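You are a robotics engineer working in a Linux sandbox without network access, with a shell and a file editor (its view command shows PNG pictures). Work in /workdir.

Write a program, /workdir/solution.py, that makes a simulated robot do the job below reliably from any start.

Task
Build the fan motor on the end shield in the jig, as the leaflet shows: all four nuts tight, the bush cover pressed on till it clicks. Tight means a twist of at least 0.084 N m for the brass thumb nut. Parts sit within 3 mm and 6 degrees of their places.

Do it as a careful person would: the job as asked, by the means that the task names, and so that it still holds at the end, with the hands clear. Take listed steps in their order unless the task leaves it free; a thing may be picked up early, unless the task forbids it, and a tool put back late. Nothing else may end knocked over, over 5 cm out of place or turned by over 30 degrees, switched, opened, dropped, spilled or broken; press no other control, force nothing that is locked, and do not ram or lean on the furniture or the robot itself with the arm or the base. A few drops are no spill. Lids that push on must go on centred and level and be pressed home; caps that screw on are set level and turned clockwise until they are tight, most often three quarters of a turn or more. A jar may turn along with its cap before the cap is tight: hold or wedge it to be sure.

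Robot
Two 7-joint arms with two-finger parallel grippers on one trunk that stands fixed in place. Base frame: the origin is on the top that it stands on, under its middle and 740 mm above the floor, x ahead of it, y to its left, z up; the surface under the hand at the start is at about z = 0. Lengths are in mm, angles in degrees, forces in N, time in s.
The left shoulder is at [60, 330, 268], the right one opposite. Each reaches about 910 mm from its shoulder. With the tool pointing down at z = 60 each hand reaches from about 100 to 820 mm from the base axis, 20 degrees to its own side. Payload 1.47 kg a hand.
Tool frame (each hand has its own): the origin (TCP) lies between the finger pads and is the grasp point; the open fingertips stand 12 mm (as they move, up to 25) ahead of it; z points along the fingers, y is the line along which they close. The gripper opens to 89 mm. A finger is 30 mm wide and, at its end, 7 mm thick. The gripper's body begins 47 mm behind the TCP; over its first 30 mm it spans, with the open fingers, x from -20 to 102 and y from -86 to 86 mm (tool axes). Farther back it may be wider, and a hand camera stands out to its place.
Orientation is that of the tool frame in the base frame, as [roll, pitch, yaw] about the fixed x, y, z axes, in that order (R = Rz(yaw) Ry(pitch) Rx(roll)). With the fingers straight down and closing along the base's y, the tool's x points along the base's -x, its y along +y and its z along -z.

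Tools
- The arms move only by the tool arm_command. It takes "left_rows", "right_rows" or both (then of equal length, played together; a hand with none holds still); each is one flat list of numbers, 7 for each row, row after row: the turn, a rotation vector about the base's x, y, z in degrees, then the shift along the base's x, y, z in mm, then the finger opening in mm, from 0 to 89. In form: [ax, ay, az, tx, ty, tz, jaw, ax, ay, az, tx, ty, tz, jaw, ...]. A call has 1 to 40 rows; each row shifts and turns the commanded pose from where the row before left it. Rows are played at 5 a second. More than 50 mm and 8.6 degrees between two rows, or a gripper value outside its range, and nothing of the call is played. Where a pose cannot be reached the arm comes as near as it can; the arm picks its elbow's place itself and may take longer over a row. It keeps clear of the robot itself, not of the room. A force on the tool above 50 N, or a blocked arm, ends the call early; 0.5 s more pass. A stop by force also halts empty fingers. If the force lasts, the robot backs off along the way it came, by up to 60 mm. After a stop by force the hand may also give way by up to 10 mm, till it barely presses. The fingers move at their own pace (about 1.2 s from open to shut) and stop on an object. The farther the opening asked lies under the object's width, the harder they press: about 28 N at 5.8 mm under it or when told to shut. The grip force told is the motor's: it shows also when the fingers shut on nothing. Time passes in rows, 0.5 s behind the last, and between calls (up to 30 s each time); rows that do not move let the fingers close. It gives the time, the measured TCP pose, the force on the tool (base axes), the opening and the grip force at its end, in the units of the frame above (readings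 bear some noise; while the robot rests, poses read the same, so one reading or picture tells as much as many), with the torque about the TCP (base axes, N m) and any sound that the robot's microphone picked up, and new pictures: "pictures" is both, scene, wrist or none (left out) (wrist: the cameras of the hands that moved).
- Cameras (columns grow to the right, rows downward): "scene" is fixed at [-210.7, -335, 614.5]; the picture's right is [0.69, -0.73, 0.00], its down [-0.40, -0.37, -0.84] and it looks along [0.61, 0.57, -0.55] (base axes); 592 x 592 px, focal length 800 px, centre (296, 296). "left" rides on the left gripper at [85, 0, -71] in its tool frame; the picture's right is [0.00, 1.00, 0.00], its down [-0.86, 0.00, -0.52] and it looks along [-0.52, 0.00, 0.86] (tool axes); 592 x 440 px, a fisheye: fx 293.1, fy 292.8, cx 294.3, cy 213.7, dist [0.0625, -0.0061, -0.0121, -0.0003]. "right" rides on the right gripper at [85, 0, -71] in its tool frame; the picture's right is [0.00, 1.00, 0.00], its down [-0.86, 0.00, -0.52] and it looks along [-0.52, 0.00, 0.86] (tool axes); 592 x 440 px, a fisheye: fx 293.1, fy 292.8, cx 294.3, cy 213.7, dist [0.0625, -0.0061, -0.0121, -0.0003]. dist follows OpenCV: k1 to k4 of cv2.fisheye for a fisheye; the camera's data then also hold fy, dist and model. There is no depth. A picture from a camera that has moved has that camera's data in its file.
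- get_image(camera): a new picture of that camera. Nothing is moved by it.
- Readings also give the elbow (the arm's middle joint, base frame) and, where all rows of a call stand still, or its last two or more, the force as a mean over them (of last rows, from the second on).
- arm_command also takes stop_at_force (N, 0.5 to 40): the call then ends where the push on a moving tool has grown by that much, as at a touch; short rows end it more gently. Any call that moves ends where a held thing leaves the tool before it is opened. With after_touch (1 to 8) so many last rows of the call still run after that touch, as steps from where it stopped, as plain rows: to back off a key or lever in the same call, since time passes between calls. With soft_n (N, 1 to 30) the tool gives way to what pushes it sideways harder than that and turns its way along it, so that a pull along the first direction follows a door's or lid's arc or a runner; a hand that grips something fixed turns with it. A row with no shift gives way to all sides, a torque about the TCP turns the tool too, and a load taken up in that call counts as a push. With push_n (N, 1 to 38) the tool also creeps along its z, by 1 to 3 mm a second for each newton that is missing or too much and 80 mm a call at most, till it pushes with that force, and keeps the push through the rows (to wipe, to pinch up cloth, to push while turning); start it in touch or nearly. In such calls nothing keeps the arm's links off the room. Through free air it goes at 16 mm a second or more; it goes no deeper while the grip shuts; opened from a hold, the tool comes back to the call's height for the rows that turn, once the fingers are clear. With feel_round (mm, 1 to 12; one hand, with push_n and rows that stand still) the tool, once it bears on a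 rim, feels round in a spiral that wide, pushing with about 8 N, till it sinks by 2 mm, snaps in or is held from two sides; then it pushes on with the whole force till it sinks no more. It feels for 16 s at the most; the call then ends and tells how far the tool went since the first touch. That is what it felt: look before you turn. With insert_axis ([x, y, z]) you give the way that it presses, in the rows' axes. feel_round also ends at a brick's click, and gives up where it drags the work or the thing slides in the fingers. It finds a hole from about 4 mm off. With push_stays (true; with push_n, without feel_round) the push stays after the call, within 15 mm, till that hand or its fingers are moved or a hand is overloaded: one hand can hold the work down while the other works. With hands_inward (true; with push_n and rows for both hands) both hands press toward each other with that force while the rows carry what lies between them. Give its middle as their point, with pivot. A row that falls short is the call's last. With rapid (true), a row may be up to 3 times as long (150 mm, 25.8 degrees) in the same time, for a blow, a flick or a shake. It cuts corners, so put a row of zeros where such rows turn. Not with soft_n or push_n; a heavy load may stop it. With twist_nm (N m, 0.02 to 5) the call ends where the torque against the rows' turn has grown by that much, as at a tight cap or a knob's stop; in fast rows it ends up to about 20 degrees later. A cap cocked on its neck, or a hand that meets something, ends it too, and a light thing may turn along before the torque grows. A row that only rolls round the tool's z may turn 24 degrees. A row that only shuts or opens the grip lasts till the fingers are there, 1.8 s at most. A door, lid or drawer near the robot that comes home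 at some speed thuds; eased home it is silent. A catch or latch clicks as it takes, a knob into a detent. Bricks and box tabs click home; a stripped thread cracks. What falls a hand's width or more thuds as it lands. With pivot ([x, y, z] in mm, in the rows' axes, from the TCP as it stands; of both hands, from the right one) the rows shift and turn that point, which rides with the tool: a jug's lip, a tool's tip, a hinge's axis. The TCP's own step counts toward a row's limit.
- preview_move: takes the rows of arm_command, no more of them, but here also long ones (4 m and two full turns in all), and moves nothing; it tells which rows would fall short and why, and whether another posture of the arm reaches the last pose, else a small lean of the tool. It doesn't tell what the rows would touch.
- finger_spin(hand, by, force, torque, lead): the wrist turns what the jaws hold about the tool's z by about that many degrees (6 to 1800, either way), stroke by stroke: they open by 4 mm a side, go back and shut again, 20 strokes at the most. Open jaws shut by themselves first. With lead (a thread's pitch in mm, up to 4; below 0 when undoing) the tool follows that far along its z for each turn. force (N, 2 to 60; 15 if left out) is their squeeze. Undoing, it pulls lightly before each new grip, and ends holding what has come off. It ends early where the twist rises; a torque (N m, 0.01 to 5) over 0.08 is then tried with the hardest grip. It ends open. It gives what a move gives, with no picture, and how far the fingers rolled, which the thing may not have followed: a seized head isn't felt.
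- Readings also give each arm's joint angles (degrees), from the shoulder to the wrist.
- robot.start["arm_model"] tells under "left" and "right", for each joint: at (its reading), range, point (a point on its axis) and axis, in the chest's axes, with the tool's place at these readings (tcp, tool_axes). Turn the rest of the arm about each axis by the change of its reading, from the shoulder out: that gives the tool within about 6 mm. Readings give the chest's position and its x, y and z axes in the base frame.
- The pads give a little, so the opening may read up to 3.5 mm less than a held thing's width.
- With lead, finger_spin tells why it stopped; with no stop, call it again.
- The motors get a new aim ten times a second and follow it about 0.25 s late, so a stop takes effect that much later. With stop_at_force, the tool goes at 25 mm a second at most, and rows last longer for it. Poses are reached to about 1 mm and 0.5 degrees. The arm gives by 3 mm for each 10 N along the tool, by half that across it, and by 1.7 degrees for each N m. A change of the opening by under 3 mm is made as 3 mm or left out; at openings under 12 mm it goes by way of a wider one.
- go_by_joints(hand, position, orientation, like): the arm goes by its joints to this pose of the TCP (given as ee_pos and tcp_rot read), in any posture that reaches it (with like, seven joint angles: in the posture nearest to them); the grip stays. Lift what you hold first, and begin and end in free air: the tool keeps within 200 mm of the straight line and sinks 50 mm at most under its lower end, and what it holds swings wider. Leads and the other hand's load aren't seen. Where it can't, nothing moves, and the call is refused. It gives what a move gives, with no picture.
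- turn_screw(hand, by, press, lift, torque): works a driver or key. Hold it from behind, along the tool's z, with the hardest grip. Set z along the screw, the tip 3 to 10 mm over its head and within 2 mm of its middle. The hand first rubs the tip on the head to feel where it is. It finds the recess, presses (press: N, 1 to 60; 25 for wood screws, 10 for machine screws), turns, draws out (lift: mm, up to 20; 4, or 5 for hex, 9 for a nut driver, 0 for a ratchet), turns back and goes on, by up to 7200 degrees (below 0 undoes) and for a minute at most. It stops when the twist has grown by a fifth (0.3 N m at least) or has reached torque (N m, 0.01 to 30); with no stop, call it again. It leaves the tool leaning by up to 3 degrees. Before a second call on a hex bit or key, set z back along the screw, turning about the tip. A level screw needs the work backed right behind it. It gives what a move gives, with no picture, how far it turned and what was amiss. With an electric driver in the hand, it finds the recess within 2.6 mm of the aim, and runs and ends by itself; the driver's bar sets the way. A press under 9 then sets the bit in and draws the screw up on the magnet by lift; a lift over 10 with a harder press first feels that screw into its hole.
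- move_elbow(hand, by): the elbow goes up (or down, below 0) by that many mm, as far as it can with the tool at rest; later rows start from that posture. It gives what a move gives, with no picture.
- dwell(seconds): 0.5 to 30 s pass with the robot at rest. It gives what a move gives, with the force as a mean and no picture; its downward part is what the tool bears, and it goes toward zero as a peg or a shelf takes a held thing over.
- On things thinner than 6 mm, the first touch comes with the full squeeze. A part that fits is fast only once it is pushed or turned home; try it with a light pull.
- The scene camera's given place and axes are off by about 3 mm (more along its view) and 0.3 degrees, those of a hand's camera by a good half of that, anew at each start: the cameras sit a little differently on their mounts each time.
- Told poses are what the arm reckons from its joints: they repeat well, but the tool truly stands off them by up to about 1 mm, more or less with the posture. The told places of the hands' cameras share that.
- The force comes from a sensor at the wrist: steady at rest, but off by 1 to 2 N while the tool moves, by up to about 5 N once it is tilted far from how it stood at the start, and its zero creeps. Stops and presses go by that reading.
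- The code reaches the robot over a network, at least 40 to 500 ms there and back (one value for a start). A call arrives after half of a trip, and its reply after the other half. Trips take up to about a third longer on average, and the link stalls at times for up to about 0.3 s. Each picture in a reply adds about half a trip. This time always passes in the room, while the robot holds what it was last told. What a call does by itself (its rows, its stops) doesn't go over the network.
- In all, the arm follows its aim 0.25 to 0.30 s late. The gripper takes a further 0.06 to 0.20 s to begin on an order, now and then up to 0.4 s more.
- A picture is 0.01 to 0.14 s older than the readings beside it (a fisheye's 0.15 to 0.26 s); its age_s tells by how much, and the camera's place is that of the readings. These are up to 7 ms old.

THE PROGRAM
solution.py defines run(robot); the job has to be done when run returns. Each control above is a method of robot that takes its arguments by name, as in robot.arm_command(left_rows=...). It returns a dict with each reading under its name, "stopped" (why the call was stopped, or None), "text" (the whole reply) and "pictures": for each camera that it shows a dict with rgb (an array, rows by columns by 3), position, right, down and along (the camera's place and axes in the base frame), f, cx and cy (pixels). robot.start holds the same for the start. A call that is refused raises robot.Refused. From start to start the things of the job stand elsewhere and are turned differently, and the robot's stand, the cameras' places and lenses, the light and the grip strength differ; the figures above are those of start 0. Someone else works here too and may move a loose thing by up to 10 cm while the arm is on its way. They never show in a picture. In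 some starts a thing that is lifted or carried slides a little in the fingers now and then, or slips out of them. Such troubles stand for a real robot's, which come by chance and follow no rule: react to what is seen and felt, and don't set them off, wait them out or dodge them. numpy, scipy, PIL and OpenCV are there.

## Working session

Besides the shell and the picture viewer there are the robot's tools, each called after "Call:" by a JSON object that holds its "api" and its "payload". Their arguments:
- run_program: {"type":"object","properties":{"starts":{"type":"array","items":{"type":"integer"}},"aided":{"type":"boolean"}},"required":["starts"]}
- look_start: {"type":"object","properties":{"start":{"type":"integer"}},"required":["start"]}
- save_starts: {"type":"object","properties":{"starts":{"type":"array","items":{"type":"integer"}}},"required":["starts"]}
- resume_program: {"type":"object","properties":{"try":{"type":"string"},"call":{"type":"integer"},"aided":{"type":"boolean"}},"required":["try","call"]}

Start 0 reads:
clock: 0.0
left_ee_pos: [403.3, 497.8, 309.0]
left_tcp_rot: [-180.0, 0.0, 180.0]
left_contact_force: [0.0, 0.0, 0.0]
left_moment: [0.0, 0.0, 0.0]
left_width: 88.8
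left_finger_force: 0.0
left_joint angles: [-31.1, -18.9, 4.3, 122.7, 1.4, 76.2, 152.6]
left_elbow: [23.1, 302.9, 562.2]
right_ee_pos: [463.5, 5.8, 288.7]
right_tcp_rot: [180.0, 0.0, 180.0]
right_contact_force: [0.0, 0.0, 0.0]
right_moment: [0.0, 0.0, 0.0]
right_width: 88.8
right_finger_force: 0.1
right_joint angles: [29.3, 9.2, 11.5, 95.9, -1.9, 75.0, -138.8]
right_elbow: [140.0, -273.0, 549.2]
chest position: [-0.1, 0.1, 268.1]
chest axes: [[1.0, 0.0, 0.0], [0.0, 1.0, 0.0], [0.0, 0.0, 1.0]]
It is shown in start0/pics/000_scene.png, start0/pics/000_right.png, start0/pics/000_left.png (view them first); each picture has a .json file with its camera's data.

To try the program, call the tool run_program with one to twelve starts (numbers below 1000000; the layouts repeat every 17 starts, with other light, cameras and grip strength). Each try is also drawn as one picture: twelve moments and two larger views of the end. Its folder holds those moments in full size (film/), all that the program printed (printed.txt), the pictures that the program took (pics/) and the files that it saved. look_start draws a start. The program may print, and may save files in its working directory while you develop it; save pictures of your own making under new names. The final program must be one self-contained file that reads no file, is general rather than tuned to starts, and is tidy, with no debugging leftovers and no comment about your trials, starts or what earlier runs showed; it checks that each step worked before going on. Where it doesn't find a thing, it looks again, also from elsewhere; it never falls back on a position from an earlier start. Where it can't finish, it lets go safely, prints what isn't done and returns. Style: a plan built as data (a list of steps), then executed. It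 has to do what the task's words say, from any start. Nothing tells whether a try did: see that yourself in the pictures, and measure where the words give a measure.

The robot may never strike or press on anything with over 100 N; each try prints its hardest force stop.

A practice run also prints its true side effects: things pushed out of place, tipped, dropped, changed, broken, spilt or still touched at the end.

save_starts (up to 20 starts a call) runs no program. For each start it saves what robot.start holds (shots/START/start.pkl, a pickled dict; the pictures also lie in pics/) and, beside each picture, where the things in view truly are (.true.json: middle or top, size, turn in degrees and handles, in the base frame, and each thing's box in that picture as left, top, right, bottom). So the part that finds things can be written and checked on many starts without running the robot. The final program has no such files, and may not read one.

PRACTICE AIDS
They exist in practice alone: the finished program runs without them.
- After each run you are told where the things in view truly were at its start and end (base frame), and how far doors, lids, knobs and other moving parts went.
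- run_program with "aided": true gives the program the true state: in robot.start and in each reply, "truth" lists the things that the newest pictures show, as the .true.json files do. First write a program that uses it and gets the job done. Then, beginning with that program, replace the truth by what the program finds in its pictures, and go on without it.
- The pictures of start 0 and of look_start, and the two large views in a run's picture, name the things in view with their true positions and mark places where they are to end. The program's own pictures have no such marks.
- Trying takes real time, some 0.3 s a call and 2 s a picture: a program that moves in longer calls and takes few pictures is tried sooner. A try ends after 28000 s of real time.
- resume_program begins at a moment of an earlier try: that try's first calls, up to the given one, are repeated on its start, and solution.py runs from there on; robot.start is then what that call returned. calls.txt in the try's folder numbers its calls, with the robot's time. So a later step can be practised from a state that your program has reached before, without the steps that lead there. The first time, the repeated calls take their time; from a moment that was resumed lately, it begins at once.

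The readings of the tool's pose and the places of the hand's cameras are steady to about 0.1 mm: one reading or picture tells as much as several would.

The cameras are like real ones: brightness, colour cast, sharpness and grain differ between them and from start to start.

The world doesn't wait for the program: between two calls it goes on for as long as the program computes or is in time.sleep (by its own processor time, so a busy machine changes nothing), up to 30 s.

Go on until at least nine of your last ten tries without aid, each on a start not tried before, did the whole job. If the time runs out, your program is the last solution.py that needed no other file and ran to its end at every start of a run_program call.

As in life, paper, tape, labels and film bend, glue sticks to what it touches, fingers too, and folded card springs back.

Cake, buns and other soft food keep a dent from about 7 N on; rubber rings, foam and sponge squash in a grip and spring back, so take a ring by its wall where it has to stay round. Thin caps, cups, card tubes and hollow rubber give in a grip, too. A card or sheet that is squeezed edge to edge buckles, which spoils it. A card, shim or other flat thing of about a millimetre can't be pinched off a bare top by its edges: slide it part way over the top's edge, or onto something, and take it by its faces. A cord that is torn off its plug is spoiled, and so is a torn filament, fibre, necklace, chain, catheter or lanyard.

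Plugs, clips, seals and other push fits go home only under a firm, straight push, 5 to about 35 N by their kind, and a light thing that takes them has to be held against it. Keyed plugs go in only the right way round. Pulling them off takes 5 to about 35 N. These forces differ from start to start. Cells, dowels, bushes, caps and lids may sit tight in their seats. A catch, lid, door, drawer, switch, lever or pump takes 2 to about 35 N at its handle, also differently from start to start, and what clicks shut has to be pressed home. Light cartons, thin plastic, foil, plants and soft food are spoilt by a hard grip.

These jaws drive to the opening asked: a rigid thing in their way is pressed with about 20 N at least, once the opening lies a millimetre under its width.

```bash
cd /workdir; ls -laR . | head -60; cat start0/pics/*.json; nproc; free -g; python3 -V
```

```text
.:
total 16
drwxr-xr-x  4 agent agent 4096 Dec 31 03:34 .
drwxr-xr-x 22 root  root  4096 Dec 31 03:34 ..
drwxr-xr-x  2 agent agent 4096 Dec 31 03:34 pics
drwxr-xr-x  3 agent agent 4096 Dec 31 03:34 start0

./pics:
total 8
drwxr-xr-x 2 agent agent 4096 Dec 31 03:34 .
drwxr-xr-x 4 agent agent 4096 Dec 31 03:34 ..

./start0:
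total 12
drwxr-xr-x 3 agent agent 4096 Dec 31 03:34 .
drwxr-xr-x 4 agent agent 4096 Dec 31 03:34 ..
drwxr-xr-x 2 agent agent 4096 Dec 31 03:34 pics

./start0/pics:
total 1284
drwxr-xr-x 2 agent agent   4096 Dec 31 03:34 .
drwxr-xr-x 3 agent agent   4096 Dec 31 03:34 ..
-rw-r--r-- 1 agent agent    268 Jan  1  1970 000_left.json
-rw-r--r-- 1 agent agent 401673 Jan  1  1970 000_left.png
-rw-r--r-- 1 agent agent    268 Jan  1  1970 000_right.json
-rw-r--r-- 1 agent agent 331144 Jan  1  1970 000_right.png
-rw-r--r-- 1 agent agent    197 Jan  1  1970 000_scene.json
-rw-r--r-- 1 agent agent 555842 Jan  1  1970 000_scene.png
{"position": [317.7, 497.9, 378.6], "right": [0.0003, 1.0, -0.0005], "down": [0.8547, 0.0, 0.5191], "along": [0.5191, -0.0005, -0.8547], "f": 293.1, "cx": 294.3, "cy": 213.7, "fy": 292.8, "dist": [0.0625, -0.0061, -0.0121, -0.0003], "model": "fisheye", "age_s": 0.238}{"position": [378.9, 6.3, 359.3], "right": [0.0012, 1.0, -0.0003], "down": [0.8547, -0.0009, 0.519], "along": [0.519, -0.0009, -0.8547], "f": 293.1, "cx": 294.3, "cy": 213.7, "fy": 292.8, "dist": [0.0625, -0.0061, -0.0121, -0.0003], "model": "fisheye", "age_s": 0.196}{"position": [-210.7, -335.0, 614.5], "right": [0.6859, -0.7277, 0.0], "down": [-0.3973, -0.3744, -0.8378], "along": [0.6097, 0.5746, -0.5459], "f": 800.3, "cx": 296.0, "cy": 296.0, "age_s": 0.098}2
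               total        used        free      shared  buff/cache   available
Mem:               3           0           3           0           0           3
Swap:              0           0           0
Python 3.13.15
```

View /workdir/start0/pics/000_scene.png

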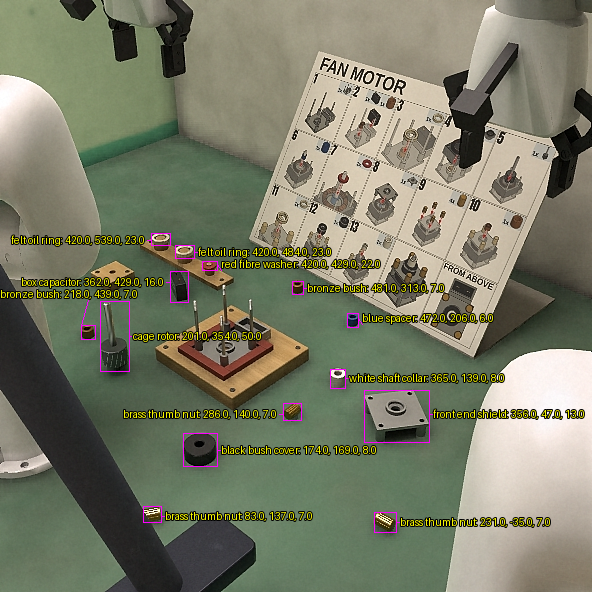

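View /workdir/start0/pics/000_right.png

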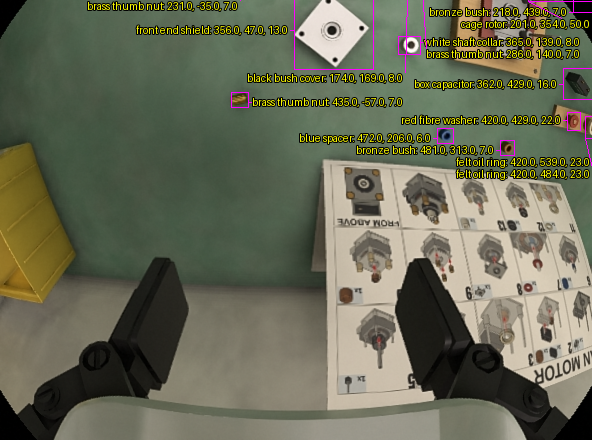

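View /workdir/start0/pics/000_left.png

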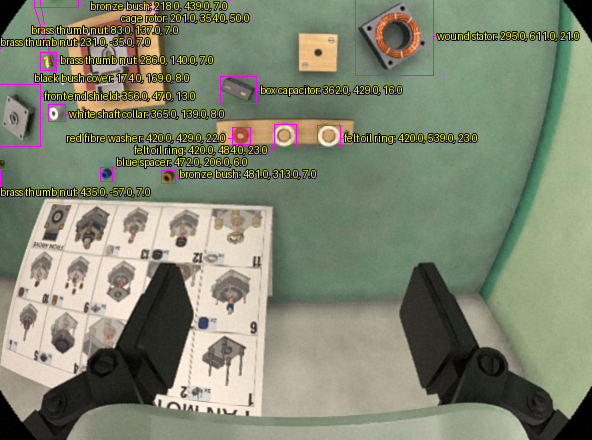

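Call:
{"api": "save_starts", "payload": {"starts": [0,1,2,3,4,5,6,7,8,9,10,11,12,13,14,15,16]}}

```text
shots/0: start.pkl, pics/000_scene.true.json, pics/000_right.true.json, pics/000_left.true.json
shots/1: start.pkl, pics/000_scene.true.json, pics/000_right.true.json, pics/000_left.true.json
shots/2: start.pkl, pics/000_scene.true.json, pics/000_right.true.json, pics/000_left.true.json
shots/3: start.pkl, pics/000_scene.true.json, pics/000_right.true.json, pics/000_left.true.json
shots/4: start.pkl, pics/000_scene.true.json, pics/000_right.true.json, pics/000_left.true.json
shots/5: start.pkl, pics/000_scene.true.json, pics/000_right.true.json, pics/000_left.true.json
shots/6: start.pkl, pics/000_scene.true.json, pics/000_right.true.json, pics/000_left.true.json
shots/7: start.pkl, pics/000_scene.true.json, pics/000_right.true.json, pics/000_left.true.json
shots/8: start.pkl, pics/000_scene.true.json, pics/000_right.true.json, pics/000_left.true.json
shots/9: start.pkl, pics/000_scene.true.json, pics/000_right.true.json, pics/000_left.true.json
shots/10: start.pkl, pics/000_scene.true.json, pics/000_right.true.json, pics/000_left.true.json
shots/11: start.pkl, pics/000_scene.true.json, pics/000_right.true.json, pics/000_left.true.json
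shots/12: start.pkl, pics/000_scene.true.json, pics/000_right.true.json, pics/000_left.true.json
shots/13: start.pkl, pics/000_scene.true.json, pics/000_right.true.json, pics/000_left.true.json
shots/14: start.pkl, pics/000_scene.true.json, pics/000_right.true.json, pics/000_left.true.json
shots/15: start.pkl, pics/000_scene.true.json, pics/000_right.true.json, pics/000_left.true.json
shots/16: start.pkl, pics/000_scene.true.json, pics/000_right.true.json, pics/000_left.true.json
```

```bash
cd /workdir; ls -R shots | head -30; pip list 2>/dev/null; which gcc g++ cc
```

```text
shots:
0
1
10
11
12
13
14
15
16
2
3
4
5
6
7
8
9

shots/0:
pics
start.pkl

shots/0/pics:
000_left.json
000_left.png
000_left.true.json
000_right.json
000_right.png
000_right.true.jsonwhich: no gcc in (/usr/local/sbin:/usr/local/bin:/usr/sbin:/usr/bin:/sbin:/bin)
which: no g++ in (/usr/local/sbin:/usr/local/bin:/usr/sbin:/usr/bin:/sbin:/bin)
which: no cc in (/usr/local/sbin:/usr/local/bin:/usr/sbin:/usr/bin:/sbin:/bin)
```

```bash
cd /workdir; for c in scene left right; do cat shots/0/pics/000_$c.true.json; echo; done; python3 -c "
import pickle
s=pickle.load(open('shots/0/start.pkl','rb'))
for k,v in s.items():
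    if k!='pictures': print(k,':',v)
for k,v in s['pictures'].items(): print(k,{a:b for a,b in v.items() if a!='rgb'})
import cv2,scipy,numpy,PIL
print(cv2.__version__,scipy.__version__,numpy.__version__,PIL.__version__)
"; python3 -c "help('modules')" 2>/dev/null | tail -80
```

```text
{"time_s": 0.0, "things": [{"name": "bronze bush", "centre": [481.0, 313.0, 7.0], "size": [16.0, 16.0, 13.0], "yaw": 42.0, "tilt": 0, "foot_top_z": [0.0, 13.0], "box": [292, 281, 303, 294]}, {"name": "felt oil ring", "centre": [420.0, 539.0, 23.0], "size": [27.0, 27.0, 6.0], "yaw": -90.0, "tilt": 0, "foot_top_z": [20.0, 26.0], "box": [151, 233, 170, 245]}, {"name": "bronze bush", "centre": [218.0, 439.0, 7.0], "size": [16.0, 16.0, 13.0], "yaw": -13.0, "tilt": 0, "foot_top_z": [0.0, 13.0], "box": [81, 325, 95, 339]}, {"name": "felt oil ring", "centre": [420.0, 484.0, 23.0], "size": [27.0, 27.0, 6.0], "yaw": -90.0, "tilt": 0, "foot_top_z": [20.0, 26.0], "box": [175, 245, 194, 258]}, {"name": "wound stator", "centre": [295.0, 611.0, 21.0], "size": [58.0, 58.0, 41.0], "yaw": -144.0, "tilt": 0, "foot_top_z": [0.0, 41.0]}, {"name": "cage rotor", "centre": [201.0, 354.0, 50.0], "size": [31.0, 31.0, 99.0], "yaw": -20.0, "tilt": 0, "foot_top_z": [0.0, 99.0], "box": [100, 301, 129, 371]}, {"name": "blue spacer", "centre": [472.0, 206.0, 6.0], "size": [15.0, 15.0, 12.0], "yaw": 69.0, "tilt": 0, "foot_top_z": [0.0, 12.0], "box": [347, 313, 358, 327]}, {"name": "red fibre washer", "centre": [420.0, 429.0, 22.0], "size": [21.0, 21.0, 3.0], "yaw": -90.0, "tilt": 0, "foot_top_z": [20.0, 23.0], "box": [202, 261, 217, 270]}, {"name": "front end shield", "centre": [356.0, 47.0, 13.0], "size": [58.0, 58.0, 25.0], "yaw": 53.0, "tilt": 0, "foot_top_z": [0.0, 25.0], "box": [364, 390, 429, 442]}, {"name": "white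 shaft collar", "centre": [365.0, 139.0, 8.0], "size": [18.0, 18.0, 16.0], "yaw": 116.0, "tilt": 0, "foot_top_z": [0.0, 16.0], "box": [330, 369, 345, 388]}, {"name": "box capacitor", "centre": [362.0, 429.0, 16.0], "size": [36.0, 15.0, 31.0], "yaw": -116.0, "tilt": 0, "foot_top_z": [0.0, 31.0], "box": [170, 271, 188, 302]}, {"name": "brass thumb nut", "centre": [435.0, -57.0, 7.0], "size": [13.0, 13.0, 17.0], "yaw": 103.0, "tilt": 90, "foot_top_z": [0.0, 13.0]}, {"name": "brass thumb nut", "centre": [231.0, -35.0, 7.0], "size": [13.0, 13.0, 17.0], "yaw": 96.0, "tilt": 90, "foot_top_z": [0.0, 13.0], "box": [374, 512, 396, 532]}, {"name": "brass thumb nut", "centre": [286.0, 140.0, 7.0], "size": [13.0, 13.0, 17.0], "yaw": 2.0, "tilt": 90, "foot_top_z": [0.0, 13.0], "box": [283, 403, 301, 420]}, {"name": "brass thumb nut", "centre": [83.0, 137.0, 7.0], "size": [13.0, 13.0, 17.0], "yaw": -33.0, "tilt": 90, "foot_top_z": [0.0, 13.0], "box": [143, 506, 161, 522]}, {"name": "black bush cover", "centre": [174.0, 169.0, 8.0], "size": [34.0, 34.0, 16.0], "yaw": -139.0, "tilt": 0, "foot_top_z": [0.0, 17.0], "box": [183, 433, 217, 466]}]}
{"time_s": 0.0, "things": [{"name": "bronze bush", "centre": [481.0, 313.0, 7.0], "size": [16.0, 16.0, 13.0], "yaw": 42.0, "tilt": 0, "foot_top_z": [0.0, 13.0], "box": [161, 170, 175, 183]}, {"name": "felt oil ring", "centre": [420.0, 539.0, 23.0], "size": [27.0, 27.0, 6.0], "yaw": -90.0, "tilt": 0, "foot_top_z": [20.0, 26.0], "box": [317, 125, 340, 147]}, {"name": "bronze bush", "centre": [218.0, 439.0, 7.0], "size": [16.0, 16.0, 13.0], "yaw": -13.0, "tilt": 0, "foot_top_z": [0.0, 13.0], "box": [234, -38, 252, -22]}, {"name": "felt oil ring", "centre": [420.0, 484.0, 23.0], "size": [27.0, 27.0, 6.0], "yaw": -90.0, "tilt": 0, "foot_top_z": [20.0, 26.0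], "box": [274, 124, 296, 147]}, {"name": "wound stator", "centre": [295.0, 611.0, 21.0], "size": [58.0, 58.0, 41.0], "yaw": -144.0, "tilt": 0, "foot_top_z": [0.0, 41.0], "box": [355, -4, 433, 75]}, {"name": "cage rotor", "centre": [201.0, 354.0, 50.0], "size": [31.0, 31.0, 99.0], "yaw": -20.0, "tilt": 0, "foot_top_z": [0.0, 99.0], "box": [121, -69, 193, -12]}, {"name": "blue spacer", "centre": [472.0, 206.0, 6.0], "size": [15.0, 15.0, 12.0], "yaw": 69.0, "tilt": 0, "foot_top_z": [0.0, 12.0], "box": [100, 167, 112, 181]}, {"name": "red fibre washer", "centre": [420.0, 429.0, 22.0], "size": [21.0, 21.0, 3.0], "yaw": -90.0, "tilt": 0, "foot_top_z": [20.0, 23.0], "box": [232, 127, 250, 144]}, {"name": "front end shield", "centre": [356.0, 47.0, 13.0], "size": [58.0, 58.0, 25.0], "yaw": 53.0, "tilt": 0, "foot_top_z": [0.0, 25.0], "box": [-1, 84, 40, 146]}, {"name": "white shaft collar", "centre": [365.0, 139.0, 8.0], "size": [18.0, 18.0, 16.0], "yaw": 116.0, "tilt": 0, "foot_top_z": [0.0, 16.0], "box": [48, 104, 65, 121]}, {"name": "box capacitor", "centre": [362.0, 429.0, 16.0], "size": [36.0, 15.0, 31.0], "yaw": -116.0, "tilt": 0, "foot_top_z": [0.0, 31.0], "box": [220, 76, 256, 103]}, {"name": "brass thumb nut", "centre": [435.0, -57.0, 7.0], "size": [13.0, 13.0, 17.0], "yaw": 103.0, "tilt": 90, "foot_top_z": [0.0, 13.0], "box": [-5, 159, 5, 169]}, {"name": "brass thumb nut", "centre": [231.0, -35.0, 7.0], "size": [13.0, 13.0, 17.0], "yaw": 96.0, "tilt": 90, "foot_top_z": [0.0, 13.0], "box": [-24, 49, -10, 65]}, {"name": "brass thumb nut", "centre": [286.0, 140.0, 7.0], "size": [13.0, 13.0, 17.0], "yaw": 2.0, "tilt": 90, "foot_top_z": [0.0, 13.0], "box": [40, 52, 56, 70]}, {"name": "brass thumb nut", "centre": [83.0, 137.0, 7.0], "size": [13.0, 13.0, 17.0], "yaw": -33.0,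 "tilt": 90, "foot_top_z": [0.0, 13.0], "box": [31, -73, 57, -46]}, {"name": "black bush cover", "centre": [174.0, 169.0, 8.0], "size": [34.0, 34.0, 16.0], "yaw": -139.0, "tilt": 0, "foot_top_z": [0.0, 17.0], "box": [34, -39, 78, 7]}]}
{"time_s": 0.0, "things": [{"name": "bronze bush", "centre": [481.0, 313.0, 7.0], "size": [16.0, 16.0, 13.0], "yaw": 42.0, "tilt": 0, "foot_top_z": [0.0, 13.0], "box": [500, 140, 514, 155]}, {"name": "felt oil ring", "centre": [420.0, 539.0, 23.0], "size": [27.0, 27.0, 6.0], "yaw": -90.0, "tilt": 0, "foot_top_z": [20.0, 26.0], "box": [601, 121, 615, 142]}, {"name": "bronze bush", "centre": [218.0, 439.0, 7.0], "size": [16.0, 16.0, 13.0], "yaw": -13.0, "tilt": 0, "foot_top_z": [0.0, 13.0], "box": [573, -16, 597, 12]}, {"name": "felt oil ring", "centre": [420.0, 484.0, 23.0], "size": [27.0, 27.0, 6.0], "yaw": -90.0, "tilt": 0, "foot_top_z": [20.0, 26.0], "box": [585, 116, 600, 138]}, {"name": "wound stator", "centre": [295.0, 611.0, 21.0], "size": [58.0, 58.0, 41.0], "yaw": -144.0, "tilt": 0, "foot_top_z": [0.0, 41.0]}, {"name": "cage rotor", "centre": [201.0, 354.0, 50.0], "size": [31.0, 31.0, 99.0], "yaw": -20.0, "tilt": 0, "foot_top_z": [0.0, 99.0], "box": [528, -65, 594, 1]}, {"name": "blue spacer", "centre": [472.0, 206.0, 6.0], "size": [15.0, 15.0, 12.0], "yaw": 69.0, "tilt": 0, "foot_top_z": [0.0, 12.0], "box": [437, 128, 453, 143]}, {"name": "red fibre washer", "centre": [420.0, 429.0, 22.0], "size": [21.0, 21.0, 3.0], "yaw": -90.0, "tilt": 0, "foot_top_z": [20.0, 23.0], "box": [567, 112, 580, 130]}, {"name": "front end shield", "centre": [356.0, 47.0, 13.0], "size": [58.0, 58.0, 25.0], "yaw": 53.0, "tilt": 0, "foot_top_z": [0.0, 25.0], "box": [294, -7, 373, 69]}, {"name": "white shaft collar", "centre": [365.0, 139.0, 8.0], "size":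 [18.0, 18.0, 16.0], "yaw": 116.0, "tilt": 0, "foot_top_z": [0.0, 16.0], "box": [398, 36, 420, 54]}, {"name": "box capacitor", "centre": [362.0, 429.0, 16.0], "size": [36.0, 15.0, 31.0], "yaw": -116.0, "tilt": 0, "foot_top_z": [0.0, 31.0], "box": [563, 68, 592, 99]}, {"name": "brass thumb nut", "centre": [435.0, -57.0, 7.0], "size": [13.0, 13.0, 17.0], "yaw": 103.0, "tilt": 90, "foot_top_z": [0.0, 13.0], "box": [231, 92, 248, 107]}, {"name": "brass thumb nut", "centre": [231.0, -35.0, 7.0], "size": [13.0, 13.0, 17.0], "yaw": 96.0, "tilt": 90, "foot_top_z": [0.0, 13.0], "box": [244, -80, 264, -67]}, {"name": "brass thumb nut", "centre": [286.0, 140.0, 7.0], "size": [13.0, 13.0, 17.0], "yaw": 2.0, "tilt": 90, "foot_top_z": [0.0, 13.0], "box": [403, -30, 422, -10]}, {"name": "brass thumb nut", "centre": [83.0, 137.0, 7.0], "size": [13.0, 13.0, 17.0], "yaw": -33.0, "tilt": 90, "foot_top_z": [0.0, 13.0]}, {"name": "black bush cover", "centre": [174.0, 169.0, 8.0], "size": [34.0, 34.0, 16.0], "yaw": -139.0, "tilt": 0, "foot_top_z": [0.0, 17.0], "box": [409, -117, 464, -75]}]}
stopped : None
text : clock: 0.0
left_ee_pos: [403.3, 497.8, 309.0]
left_tcp_rot: [-180.0, 0.0, 180.0]
left_contact_force: [0.0, 0.0, 0.0]
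left_moment: [0.0, 0.0, 0.0]
left_width: 88.8
left_finger_force: 0.0
left_joint angles: [-31.1, -18.9, 4.3, 122.7, 1.4, 76.2, 152.6]
left_elbow: [23.1, 302.9, 562.2]
right_ee_pos: [463.5, 5.8, 288.7]
right_tcp_rot: [180.0, 0.0, 180.0]
right_contact_force: [0.0, 0.0, 0.0]
right_moment: [0.0, 0.0, 0.0]
right_width: 88.8
right_finger_force: 0.1
right_joint angles: [29.3, 9.2, 11.5, 95.9, -1.9, 75.0, -138.8]
right_elbow: [140.0, -273.0, 549.2]
chest position: [-0.1, 0.1, 268.1]
chest axes: [[1.0, 0.0, 0.0], [0.0, 1.0, 0.0], [0.0, 0.0, 1.0]]
clock : 0.0
left_ee_pos : [403.3, 497.8, 309.0]
left_tcp_rot : [-180.0, 0.0, 180.0]
left_contact_force : [0.0, 0.0, 0.0]
left_moment : [0.0, 0.0, 0.0]
left_width : 88.8
left_finger_force : 0.0
left_joint angles : [-31.1, -18.9, 4.3, 122.7, 1.4, 76.2, 152.6]
left_elbow : [23.1, 302.9, 562.2]
right_ee_pos : [463.5, 5.8, 288.7]
right_tcp_rot : [180.0, 0.0, 180.0]
right_contact_force : [0.0, 0.0, 0.0]
right_moment : [0.0, 0.0, 0.0]
right_width : 88.8
right_finger_force : 0.1
right_joint angles : [29.3, 9.2, 11.5, 95.9, -1.9, 75.0, -138.8]
right_elbow : [140.0, -273.0, 549.2]
chest position : [-0.1, 0.1, 268.1]
chest axes : [[1.0, 0.0, 0.0], [0.0, 1.0, 0.0], [0.0, 0.0, 1.0]]
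arm_model : {'left': {'at': [-31.13, -18.9, 4.3, 122.67, 1.44, 76.16, 152.62], 'range': [[-175.0, 175.0], [-116.0, 118.0], [-175.0, 175.0], [-3.0, 181.0], [-175.0, 175.0], [-95.0, 178.0], [-175.0, 175.0]], 'point': [[60.0, 330.0, 0.0], [60.0, 330.0, 0.0], [-21.2, 280.9, 277.2], [23.2, 303.2, 294.2], [335.8, 463.1, 287.6], [335.8, 463.1, 287.6], [403.3, 498.0, 190.7]], 'axis': [[0.0, 0.0, -1.0], [-0.517, 0.856, 0.0], [0.2772, 0.1674, -0.9461], [-0.4548, 0.8903, 0.0243], [-0.8621, -0.4469, 0.2388], [-0.4603, 0.8878, -0.0001], [-0.0004, -0.0001, 1.0]], 'slides': [False, False, False, False, False, False, False], 'tcp': [403.4, 498.1, 40.9], 'tool_axes': [[-1.0, -0.0004, -0.0004], [-0.0004, 1.0, 0.0001], [0.0004, 0.0001, -1.0]]}, 'right': {'at': [29.25, 9.21, 11.55, 95.93, -1.91, 75.01, -138.82], 'range': [[-175.0, 175.0], [-116.0, 118.0], [-175.0, 175.0], [-3.0, 181.0], [-175.0, 175.0], [-95.0, 178.0], [-175.0, 175.0]], 'point': [[60.0, -330.0, 0.0], [60.0, -330.0, 0.0], [100.9, -307.1, 289.3], [140.1, -273.1, 281.0], [406.0, -44.2, 267.5], [406.0, -44.2, 267.5], [463.3, 5.9, 170.5]], 'axis': [[0.0, 0.0, 1.0], [-0.4886, 0.8725, 0.0], [0.1397, 0.0782, 0.9871], [-0.6511, 0.7583, 0.0321], [0.7276, 0.6357, -0.258], [-0.658, 0.7531, -0.0001], [0.0006, 0.0004, -1.0]], 'slides': [False, False, False, False, False, False, False], 'tcp': [463.4, 5.9, 20.7], 'tool_axes': [[-1.0, 0.0007, -0.0006], [0.0007, 1.0, 0.0004], [0.0006, 0.0004, -1.0]]}}
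scene {'position': array([-210.7, -335. ,  614.5]), 'right': array([ 0.6859, -0.7277,  0.    ]), 'down': array([-0.3973, -0.3744, -0.8378]), 'along': array([ 0.6097,  0.5746, -0.5459]), 'f': 800.3, 'cx': 296.0, 'cy': 296.0, 'age_s': 0.098}
right {'position': array([378.9,   6.3, 359.3]), 'right': array([ 1.2e-03,  1.0e+00, -3.0e-04]), 'down': array([ 0.8547, -0.0009,  0.519 ]), 'along': array([ 0.519 , -0.0009, -0.8547]), 'f': 293.1, 'cx': 294.3, 'cy': 213.7, 'fy': 292.8, 'dist': array([ 0.0625, -0.0061, -0.0121, -0.0003]), 'model': 'fisheye', 'age_s': 0.196}
left {'position': array([317.7, 497.9, 378.6]), 'right': array([ 3.e-04,  1.e+00, -5.e-04]), 'down': array([0.8547, 0.    , 0.5191]), 'along': array([ 5.191e-01, -5.000e-04, -8.547e-01]), 'f': 293.1, 'cx': 294.3, 'cy': 213.7, 'fy': 292.8, 'dist': array([ 0.0625, -0.0061, -0.0121, -0.0003]), 'model': 'fisheye', 'age_s': 0.238}
4.12.0 1.16.1 2.3.5 12.3.0
__future__          _string             fileinput           resource
__hello__           _strptime           fnmatch             rlcompleter
__phello__          _struct             fractions           robot_link
_abc                _suggestions        fsspec              runpy
_aix_support        _symtable           ftplib              sched
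_android_support    _sysconfig          functools           scipy
_apple_support      _sysconfigdata__linux_x86_64-linux-gnu gc                  secrets
_ast                _testbuffer         genericpath         select
_asyncio            _testcapi           getopt              selectors
_bisect             _testclinic         getpass             shelve
_blake2             _testclinic_limited gettext             shlex
_bz2                _testexternalinspection glfw                shutil
_codecs             _testimportmultiple glob                signal
_codecs_cn          _testinternalcapi   graphlib            site
_codecs_hk          _testlimitedcapi    grp                 smtplib
_codecs_iso2022     _testmultiphase     gzip                socket
_codecs_jp          _testsinglephase    hashlib             socketserver
_codecs_kr          _thread             heapq               sqlite3
_codecs_tw          _threading_local    hmac                sre_compile
_collections        _tokenize           html                sre_constants
_collections_abc    _tracemalloc        http                sre_parse
_colorize           _typing             idlelib             ssl
_compat_pickle      _uuid               imaplib             stat
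_compression        _warnings           importlib           statistics
_contextvars        _weakref            importlib_resources string
_csv                _weakrefset         inspect             stringprep
_ctypes             _xxtestfuzz         io                  struct
_ctypes_test        _zoneinfo           ipaddress           subprocess
_curses             abc                 itertools           symtable
_curses_panel       absl                json                sys
_datetime           antigravity         keyword             sysconfig
_dbm                argparse            linecache           syslog
_decimal            array               locale              tabnanny
_elementtree        ast                 logging             tarfile
_functools          asyncio             lzma                tempfile
_gdbm               atexit              mailbox             termios
_hashlib            base64              marshal             test
_heapq              bdb                 math                textwrap
_imp                binascii            mimetypes           this
_interpchannels     bisect              mmap                threading
_interpqueues       builtins            modulefinder        time
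_interpreters       bz2                 mujoco              timeit
_io                 cProfile            multiprocessing     tkinter
_ios_support        calendar            netrc               token
_json               cmath               ntpath              tokenize
_locale             cmd                 nturl2path          tomllib
_lsprof             code                numbers             trace
_lzma               codecs              numpy               traceback
_markupbase         codeop              opcode              tracemalloc
_md5                collections         operator            tty
_multibytecodec     colorsys            optparse            turtle
_multiprocessing    compileall          os                  turtledemo
_opcode             concurrent          pathlib             types
_opcode_metadata    configparser        pdb                 typing
_operator           contextlib          pickle              typing_extensions
_osx_support        contextvars         pickletools         unicodedata
_pickle             copy                pkgutil             unittest
_posixshmem         copyreg             platform            urllib
_posixsubprocess    csv                 plistlib            uuid
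_py_abc             ctypes              poplib              venv
_pydatetime         curses              posix               warnings
_pydecimal          cv2                 posixpath           wave
_pyio               dataclasses         pprint              weakref
_pylong             datetime            profile             webbrowser
_pyrepl             dbm                 pstats              wsgiref
_queue              decimal             pty                 xml
_random             difflib             pwd                 xmlrpc
_sha1               dis                 py_compile          xxlimited
_sha2               doctest             pyclbr              xxlimited_35
_sha3               email               pydoc               xxsubtype
_signal             encodings           pydoc_data          zipapp
_sitebuiltins       ensurepip           pyexpat             zipfile
_socket             enum                queue               zipimport
_sqlite3            errno               quopri              zipp
_sre                etils               random              zlib
_ssl                faulthandler        re                  zoneinfo

Enter any module name to get more help.  Or, type "modules spam" to search
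for modules whose name or summary contain the string "spam".
```

```bash
cd /workdir; mkdir -p dev; python3 - <<'E'
import cv2,numpy as np,json
ims=[cv2.imread(f'shots/{i}/pics/000_scene.png') for i in range(17)]
for k in range(3):
    sub=ims[k*6:k*6+6]
    while len(sub)<6: sub.append(np.zeros_like(ims[0]))
    cv2.imwrite(f'dev/sc{k}.png',np.vstack([np.hstack(sub[:3]),np.hstack(sub[3:])]))
import pickle
for i in range(17):
    s=pickle.load(open(f'shots/{i}/start.pkl','rb'))
    print(i,s['left_ee_pos'],s['right_ee_pos'],s['chest position'],s['pictures']['scene']['position'],s['pictures']['scene']['along'])
    T={}
    for c in ('scene','left','right'):
        for t in json.load(open(f'shots/{i}/pics/000_{c}.true.json'))['things']:
            T[(t['name'],tuple(t['centre']))]=t
    for (n,c),t in sorted(T.items()): print('   ',n,c,t['size'],t['yaw'],t['tilt'],t['foot_top_z'])
    if i>3: break
E
```

```text
0 [403.3, 497.8, 309.0] [463.5, 5.8, 288.7] [-0.1, 0.1, 268.1] [-210.7 -335.   614.5] [ 0.6097  0.5746 -0.5459]
    black bush cover (174.0, 169.0, 8.0) [34.0, 34.0, 16.0] -139.0 0 [0.0, 17.0]
    blue spacer (472.0, 206.0, 6.0) [15.0, 15.0, 12.0] 69.0 0 [0.0, 12.0]
    box capacitor (362.0, 429.0, 16.0) [36.0, 15.0, 31.0] -116.0 0 [0.0, 31.0]
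    brass thumb nut (83.0, 137.0, 7.0) [13.0, 13.0, 17.0] -33.0 90 [0.0, 13.0]
    brass thumb nut (231.0, -35.0, 7.0) [13.0, 13.0, 17.0] 96.0 90 [0.0, 13.0]
    brass thumb nut (286.0, 140.0, 7.0) [13.0, 13.0, 17.0] 2.0 90 [0.0, 13.0]
    brass thumb nut (435.0, -57.0, 7.0) [13.0, 13.0, 17.0] 103.0 90 [0.0, 13.0]
    bronze bush (218.0, 439.0, 7.0) [16.0, 16.0, 13.0] -13.0 0 [0.0, 13.0]
    bronze bush (481.0, 313.0, 7.0) [16.0, 16.0, 13.0] 42.0 0 [0.0, 13.0]
    cage rotor (201.0, 354.0, 50.0) [31.0, 31.0, 99.0] -20.0 0 [0.0, 99.0]
    felt oil ring (420.0, 484.0, 23.0) [27.0, 27.0, 6.0] -90.0 0 [20.0, 26.0]
    felt oil ring (420.0, 539.0, 23.0) [27.0, 27.0, 6.0] -90.0 0 [20.0, 26.0]
    front end shield (356.0, 47.0, 13.0) [58.0, 58.0, 25.0] 53.0 0 [0.0, 25.0]
    red fibre washer (420.0, 429.0, 22.0) [21.0, 21.0, 3.0] -90.0 0 [20.0, 23.0]
    white shaft collar (365.0, 139.0, 8.0) [18.0, 18.0, 16.0] 116.0 0 [0.0, 16.0]
    wound stator (295.0, 611.0, 21.0) [58.0, 58.0, 41.0] -144.0 0 [0.0, 41.0]
1 [349.7, 176.1, 351.1] [549.2, -329.5, 215.6] [0.1, 0.1, 268.0] [-104.2   -4.2  782.2] [ 0.3613 -0.0272 -0.932 ]
    black bush cover (191.0, -152.0, 8.0) [34.0, 34.0, 16.0] -108.0 0 [0.0, 17.0]
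    blue spacer (431.0, 240.0, 6.0) [15.0, 15.0, 12.0] -87.0 0 [0.0, 12.0]
    box capacitor (385.0, 29.0, 16.0) [36.0, 15.0, 31.0] -172.0 0 [0.0, 31.0]
    brass thumb nut (233.0, -334.0, 7.0) [13.0, 13.0, 17.0] 111.0 90 [0.0, 13.0]
    brass thumb nut (315.0, -213.0, 7.0) [13.0, 13.0, 17.0] -156.0 90 [0.0, 13.0]
    brass thumb nut (355.0, 90.0, 7.0) [13.0, 13.0, 17.0] -79.0 90 [0.0, 13.0]
    brass thumb nut (408.0, 91.0, 7.0) [13.0, 13.0, 17.0] -76.0 90 [0.0, 13.0]
    bronze bush (225.0, -99.0, 7.0) [16.0, 16.0, 13.0] 45.0 0 [0.0, 13.0]
    bronze bush (259.0, -176.0, 7.0) [16.0, 16.0, 13.0] 9.0 0 [0.0, 13.0]
    cage rotor (109.0, 252.0, 50.0) [31.0, 31.0, 99.0] -158.0 0 [0.0, 99.0]
    felt oil ring (370.0, 234.0, 23.0) [27.0, 27.0, 6.0] -90.0 0 [20.0, 26.0]
    felt oil ring (370.0, 289.0, 23.0) [27.0, 27.0, 6.0] -90.0 0 [20.0, 26.0]
    front end shield (131.0, 88.0, 13.0) [58.0, 58.0, 25.0] 136.0 0 [0.0, 25.0]
    red fibre washer (370.0, 179.0, 22.0) [21.0, 21.0, 3.0] -90.0 0 [20.0, 23.0]
    white shaft collar (398.0, -253.0, 8.0) [18.0, 18.0, 16.0] -118.0 0 [0.0, 16.0]
    wound stator (278.0, 166.0, 21.0) [58.0, 58.0, 41.0] -69.0 0 [0.0, 41.0]
2 [325.2, 218.1, 362.9] [389.8, -33.2, 319.0] [0.1, 0.0, 268.1] [-140.2 -310.2  899.4] [ 0.4457  0.4012 -0.8003]
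    black bush cover (290.0, -235.0, 8.0) [34.0, 34.0, 16.0] 8.0 0 [0.0, 17.0]
    blue spacer (517.0, 350.0, 6.0) [15.0, 15.0, 12.0] -153.0 0 [0.0, 12.0]
    box capacitor (124.0, -205.0, 16.0) [36.0, 15.0, 31.0] 14.0 0 [0.0, 31.0]
    brass thumb nut (279.0, -152.0, 7.0) [13.0, 13.0, 17.0] -180.0 90 [0.0, 13.0]
    brass thumb nut (342.0, -97.0, 7.0) [13.0, 13.0, 17.0] -132.0 90 [0.0, 13.0]
    brass thumb nut (400.0, -132.0, 7.0) [13.0, 13.0, 17.0] 98.0 90 [0.0, 13.0]
    brass thumb nut (474.0, -109.0, 7.0) [13.0, 13.0, 17.0] 55.0 90 [0.0, 13.0]
    bronze bush (322.0, 382.0, 7.0) [16.0, 16.0, 13.0] -69.0 0 [0.0, 13.0]
    bronze bush (491.0, 391.0, 7.0) [16.0, 16.0, 13.0] 141.0 0 [0.0, 13.0]
    cage rotor (339.0, 226.0, 15.0) [31.0, 31.0, 99.0] -179.0 90 [-6.0, 37.0]
    felt oil ring (420.0, 284.0, 23.0) [27.0, 27.0, 6.0] -90.0 0 [20.0, 26.0]
    felt oil ring (420.0, 339.0, 23.0) [27.0, 27.0, 6.0] -90.0 0 [20.0, 26.0]
    front end shield (107.0, 8.0, 13.0) [58.0, 58.0, 25.0] 52.0 0 [0.0, 25.0]
    red fibre washer (420.0, 229.0, 22.0) [21.0, 21.0, 3.0] -90.0 0 [20.0, 23.0]
    white shaft collar (238.0, -68.0, 8.0) [18.0, 18.0, 16.0] 18.0 0 [0.0, 16.0]
    wound stator (436.0, 69.0, 21.0) [58.0, 58.0, 41.0] -165.0 0 [0.0, 41.0]
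3 [418.7, 426.5, 282.6] [462.5, 3.9, 300.1] [0.1, -0.1, 268.1] [  -4.6   24.9 1024.5] [ 0.2875  0.2017 -0.9363]
    black bush cover (396.0, -84.0, 8.0) [34.0, 34.0, 16.0] 48.0 0 [0.0, 17.0]
    blue spacer (416.0, 230.0, 6.0) [15.0, 15.0, 12.0] -9.0 0 [0.0, 12.0]
    box capacitor (253.0, 33.0, 16.0) [36.0, 15.0, 31.0] 31.0 0 [0.0, 31.0]
    brass thumb nut (102.0, 183.0, 7.0) [13.0, 13.0, 17.0] -143.0 90 [0.0, 13.0]
    brass thumb nut (303.0, 86.0, 7.0) [13.0, 13.0, 17.0] -172.0 90 [0.0, 13.0]
    brass thumb nut (387.0, 67.0, 7.0) [13.0, 13.0, 17.0] -97.0 90 [0.0, 13.0]
    brass thumb nut (393.0, 318.0, 7.0) [13.0, 13.0, 17.0] -94.0 90 [0.0, 13.0]
    bronze bush (175.0, 231.0, 7.0) [16.0, 16.0, 13.0] -97.0 0 [0.0, 13.0]
    bronze bush (418.0, 159.0, 7.0) [16.0, 16.0, 13.0] -42.0 0 [0.0, 13.0]
    cage rotor (310.0, 473.0, 50.0) [31.0, 31.0, 99.0] 69.0 0 [0.0, 99.0]
    felt oil ring (370.0, 434.0, 23.0) [27.0, 27.0, 6.0] -90.0 0 [20.0, 26.0]
    felt oil ring (370.0, 489.0, 23.0) [27.0, 27.0, 6.0] -97.0 0 [20.0, 26.0]
    front end shield (238.0, 379.0, 13.0) [58.0, 58.0, 25.0] -115.0 0 [0.0, 25.0]
    red fibre washer (370.0, 379.0, 22.0) [21.0, 21.0, 3.0] -90.0 0 [20.0, 23.0]
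    white shaft collar (259.0, 80.0, 8.0) [18.0, 18.0, 16.0] 109.0 0 [0.0, 16.0]
    wound stator (462.0, 530.0, 21.0) [58.0, 58.0, 41.0] 55.0 0 [0.0, 41.0]
4 [371.8, 275.8, 326.2] [388.0, -50.3, 342.0] [0.1, 0.1, 267.9] [-407.6   16.8  660.1] [ 0.7705  0.1707 -0.6142]
    black bush cover (416.0, 116.0, 8.0) [34.0, 34.0, 16.0] -31.0 0 [0.0, 17.0]
    blue spacer (459.0, 154.0, 6.0) [15.0, 15.0, 12.0] -65.0 0 [0.0, 12.0]
    box capacitor (198.0, 76.0, 16.0) [36.0, 15.0, 31.0] -178.0 0 [0.0, 31.0]
    brass thumb nut (168.0, -112.0, 7.0) [13.0, 13.0, 17.0] -21.0 90 [0.0, 13.0]
    brass thumb nut (234.0, 227.0, 7.0) [13.0, 13.0, 17.0] -22.0 90 [0.0, 13.0]
    brass thumb nut (372.0, 299.0, 7.0) [13.0, 13.0, 17.0] -13.0 90 [0.0, 13.0]
    brass thumb nut (476.0, 252.0, 7.0) [13.0, 13.0, 17.0] -118.0 90 [0.0, 13.0]
    bronze bush (209.0, 166.0, 7.0) [16.0, 16.0, 13.0] -156.0 0 [0.0, 13.0]
    bronze bush (273.0, -5.0, 7.0) [16.0, 16.0, 13.0] -133.0 0 [0.0, 13.0]
    cage rotor (420.0, 327.0, 16.0) [31.0, 31.0, 99.0] 135.0 90 [-6.0, 37.0]
    felt oil ring (568.0, 258.0, 23.0) [27.0, 27.0, 6.0] -135.0 0 [20.0, 26.0]
    felt oil ring (607.0, 297.0, 23.0) [27.0, 27.0, 6.0] -135.0 0 [20.0, 26.0]
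    front end shield (62.0, 179.0, 13.0) [58.0, 58.0, 25.0] 89.0 0 [0.0, 25.0]
    red fibre washer (530.0, 219.0, 22.0) [21.0, 21.0, 3.0] -135.0 0 [20.0, 23.0]
    white shaft collar (242.0, -52.0, 8.0) [18.0, 18.0, 16.0] -75.0 0 [0.0, 16.0]
    wound stator (506.0, 472.0, 21.0) [58.0, 58.0, 41.0] 52.0 0 [0.0, 41.0]
```

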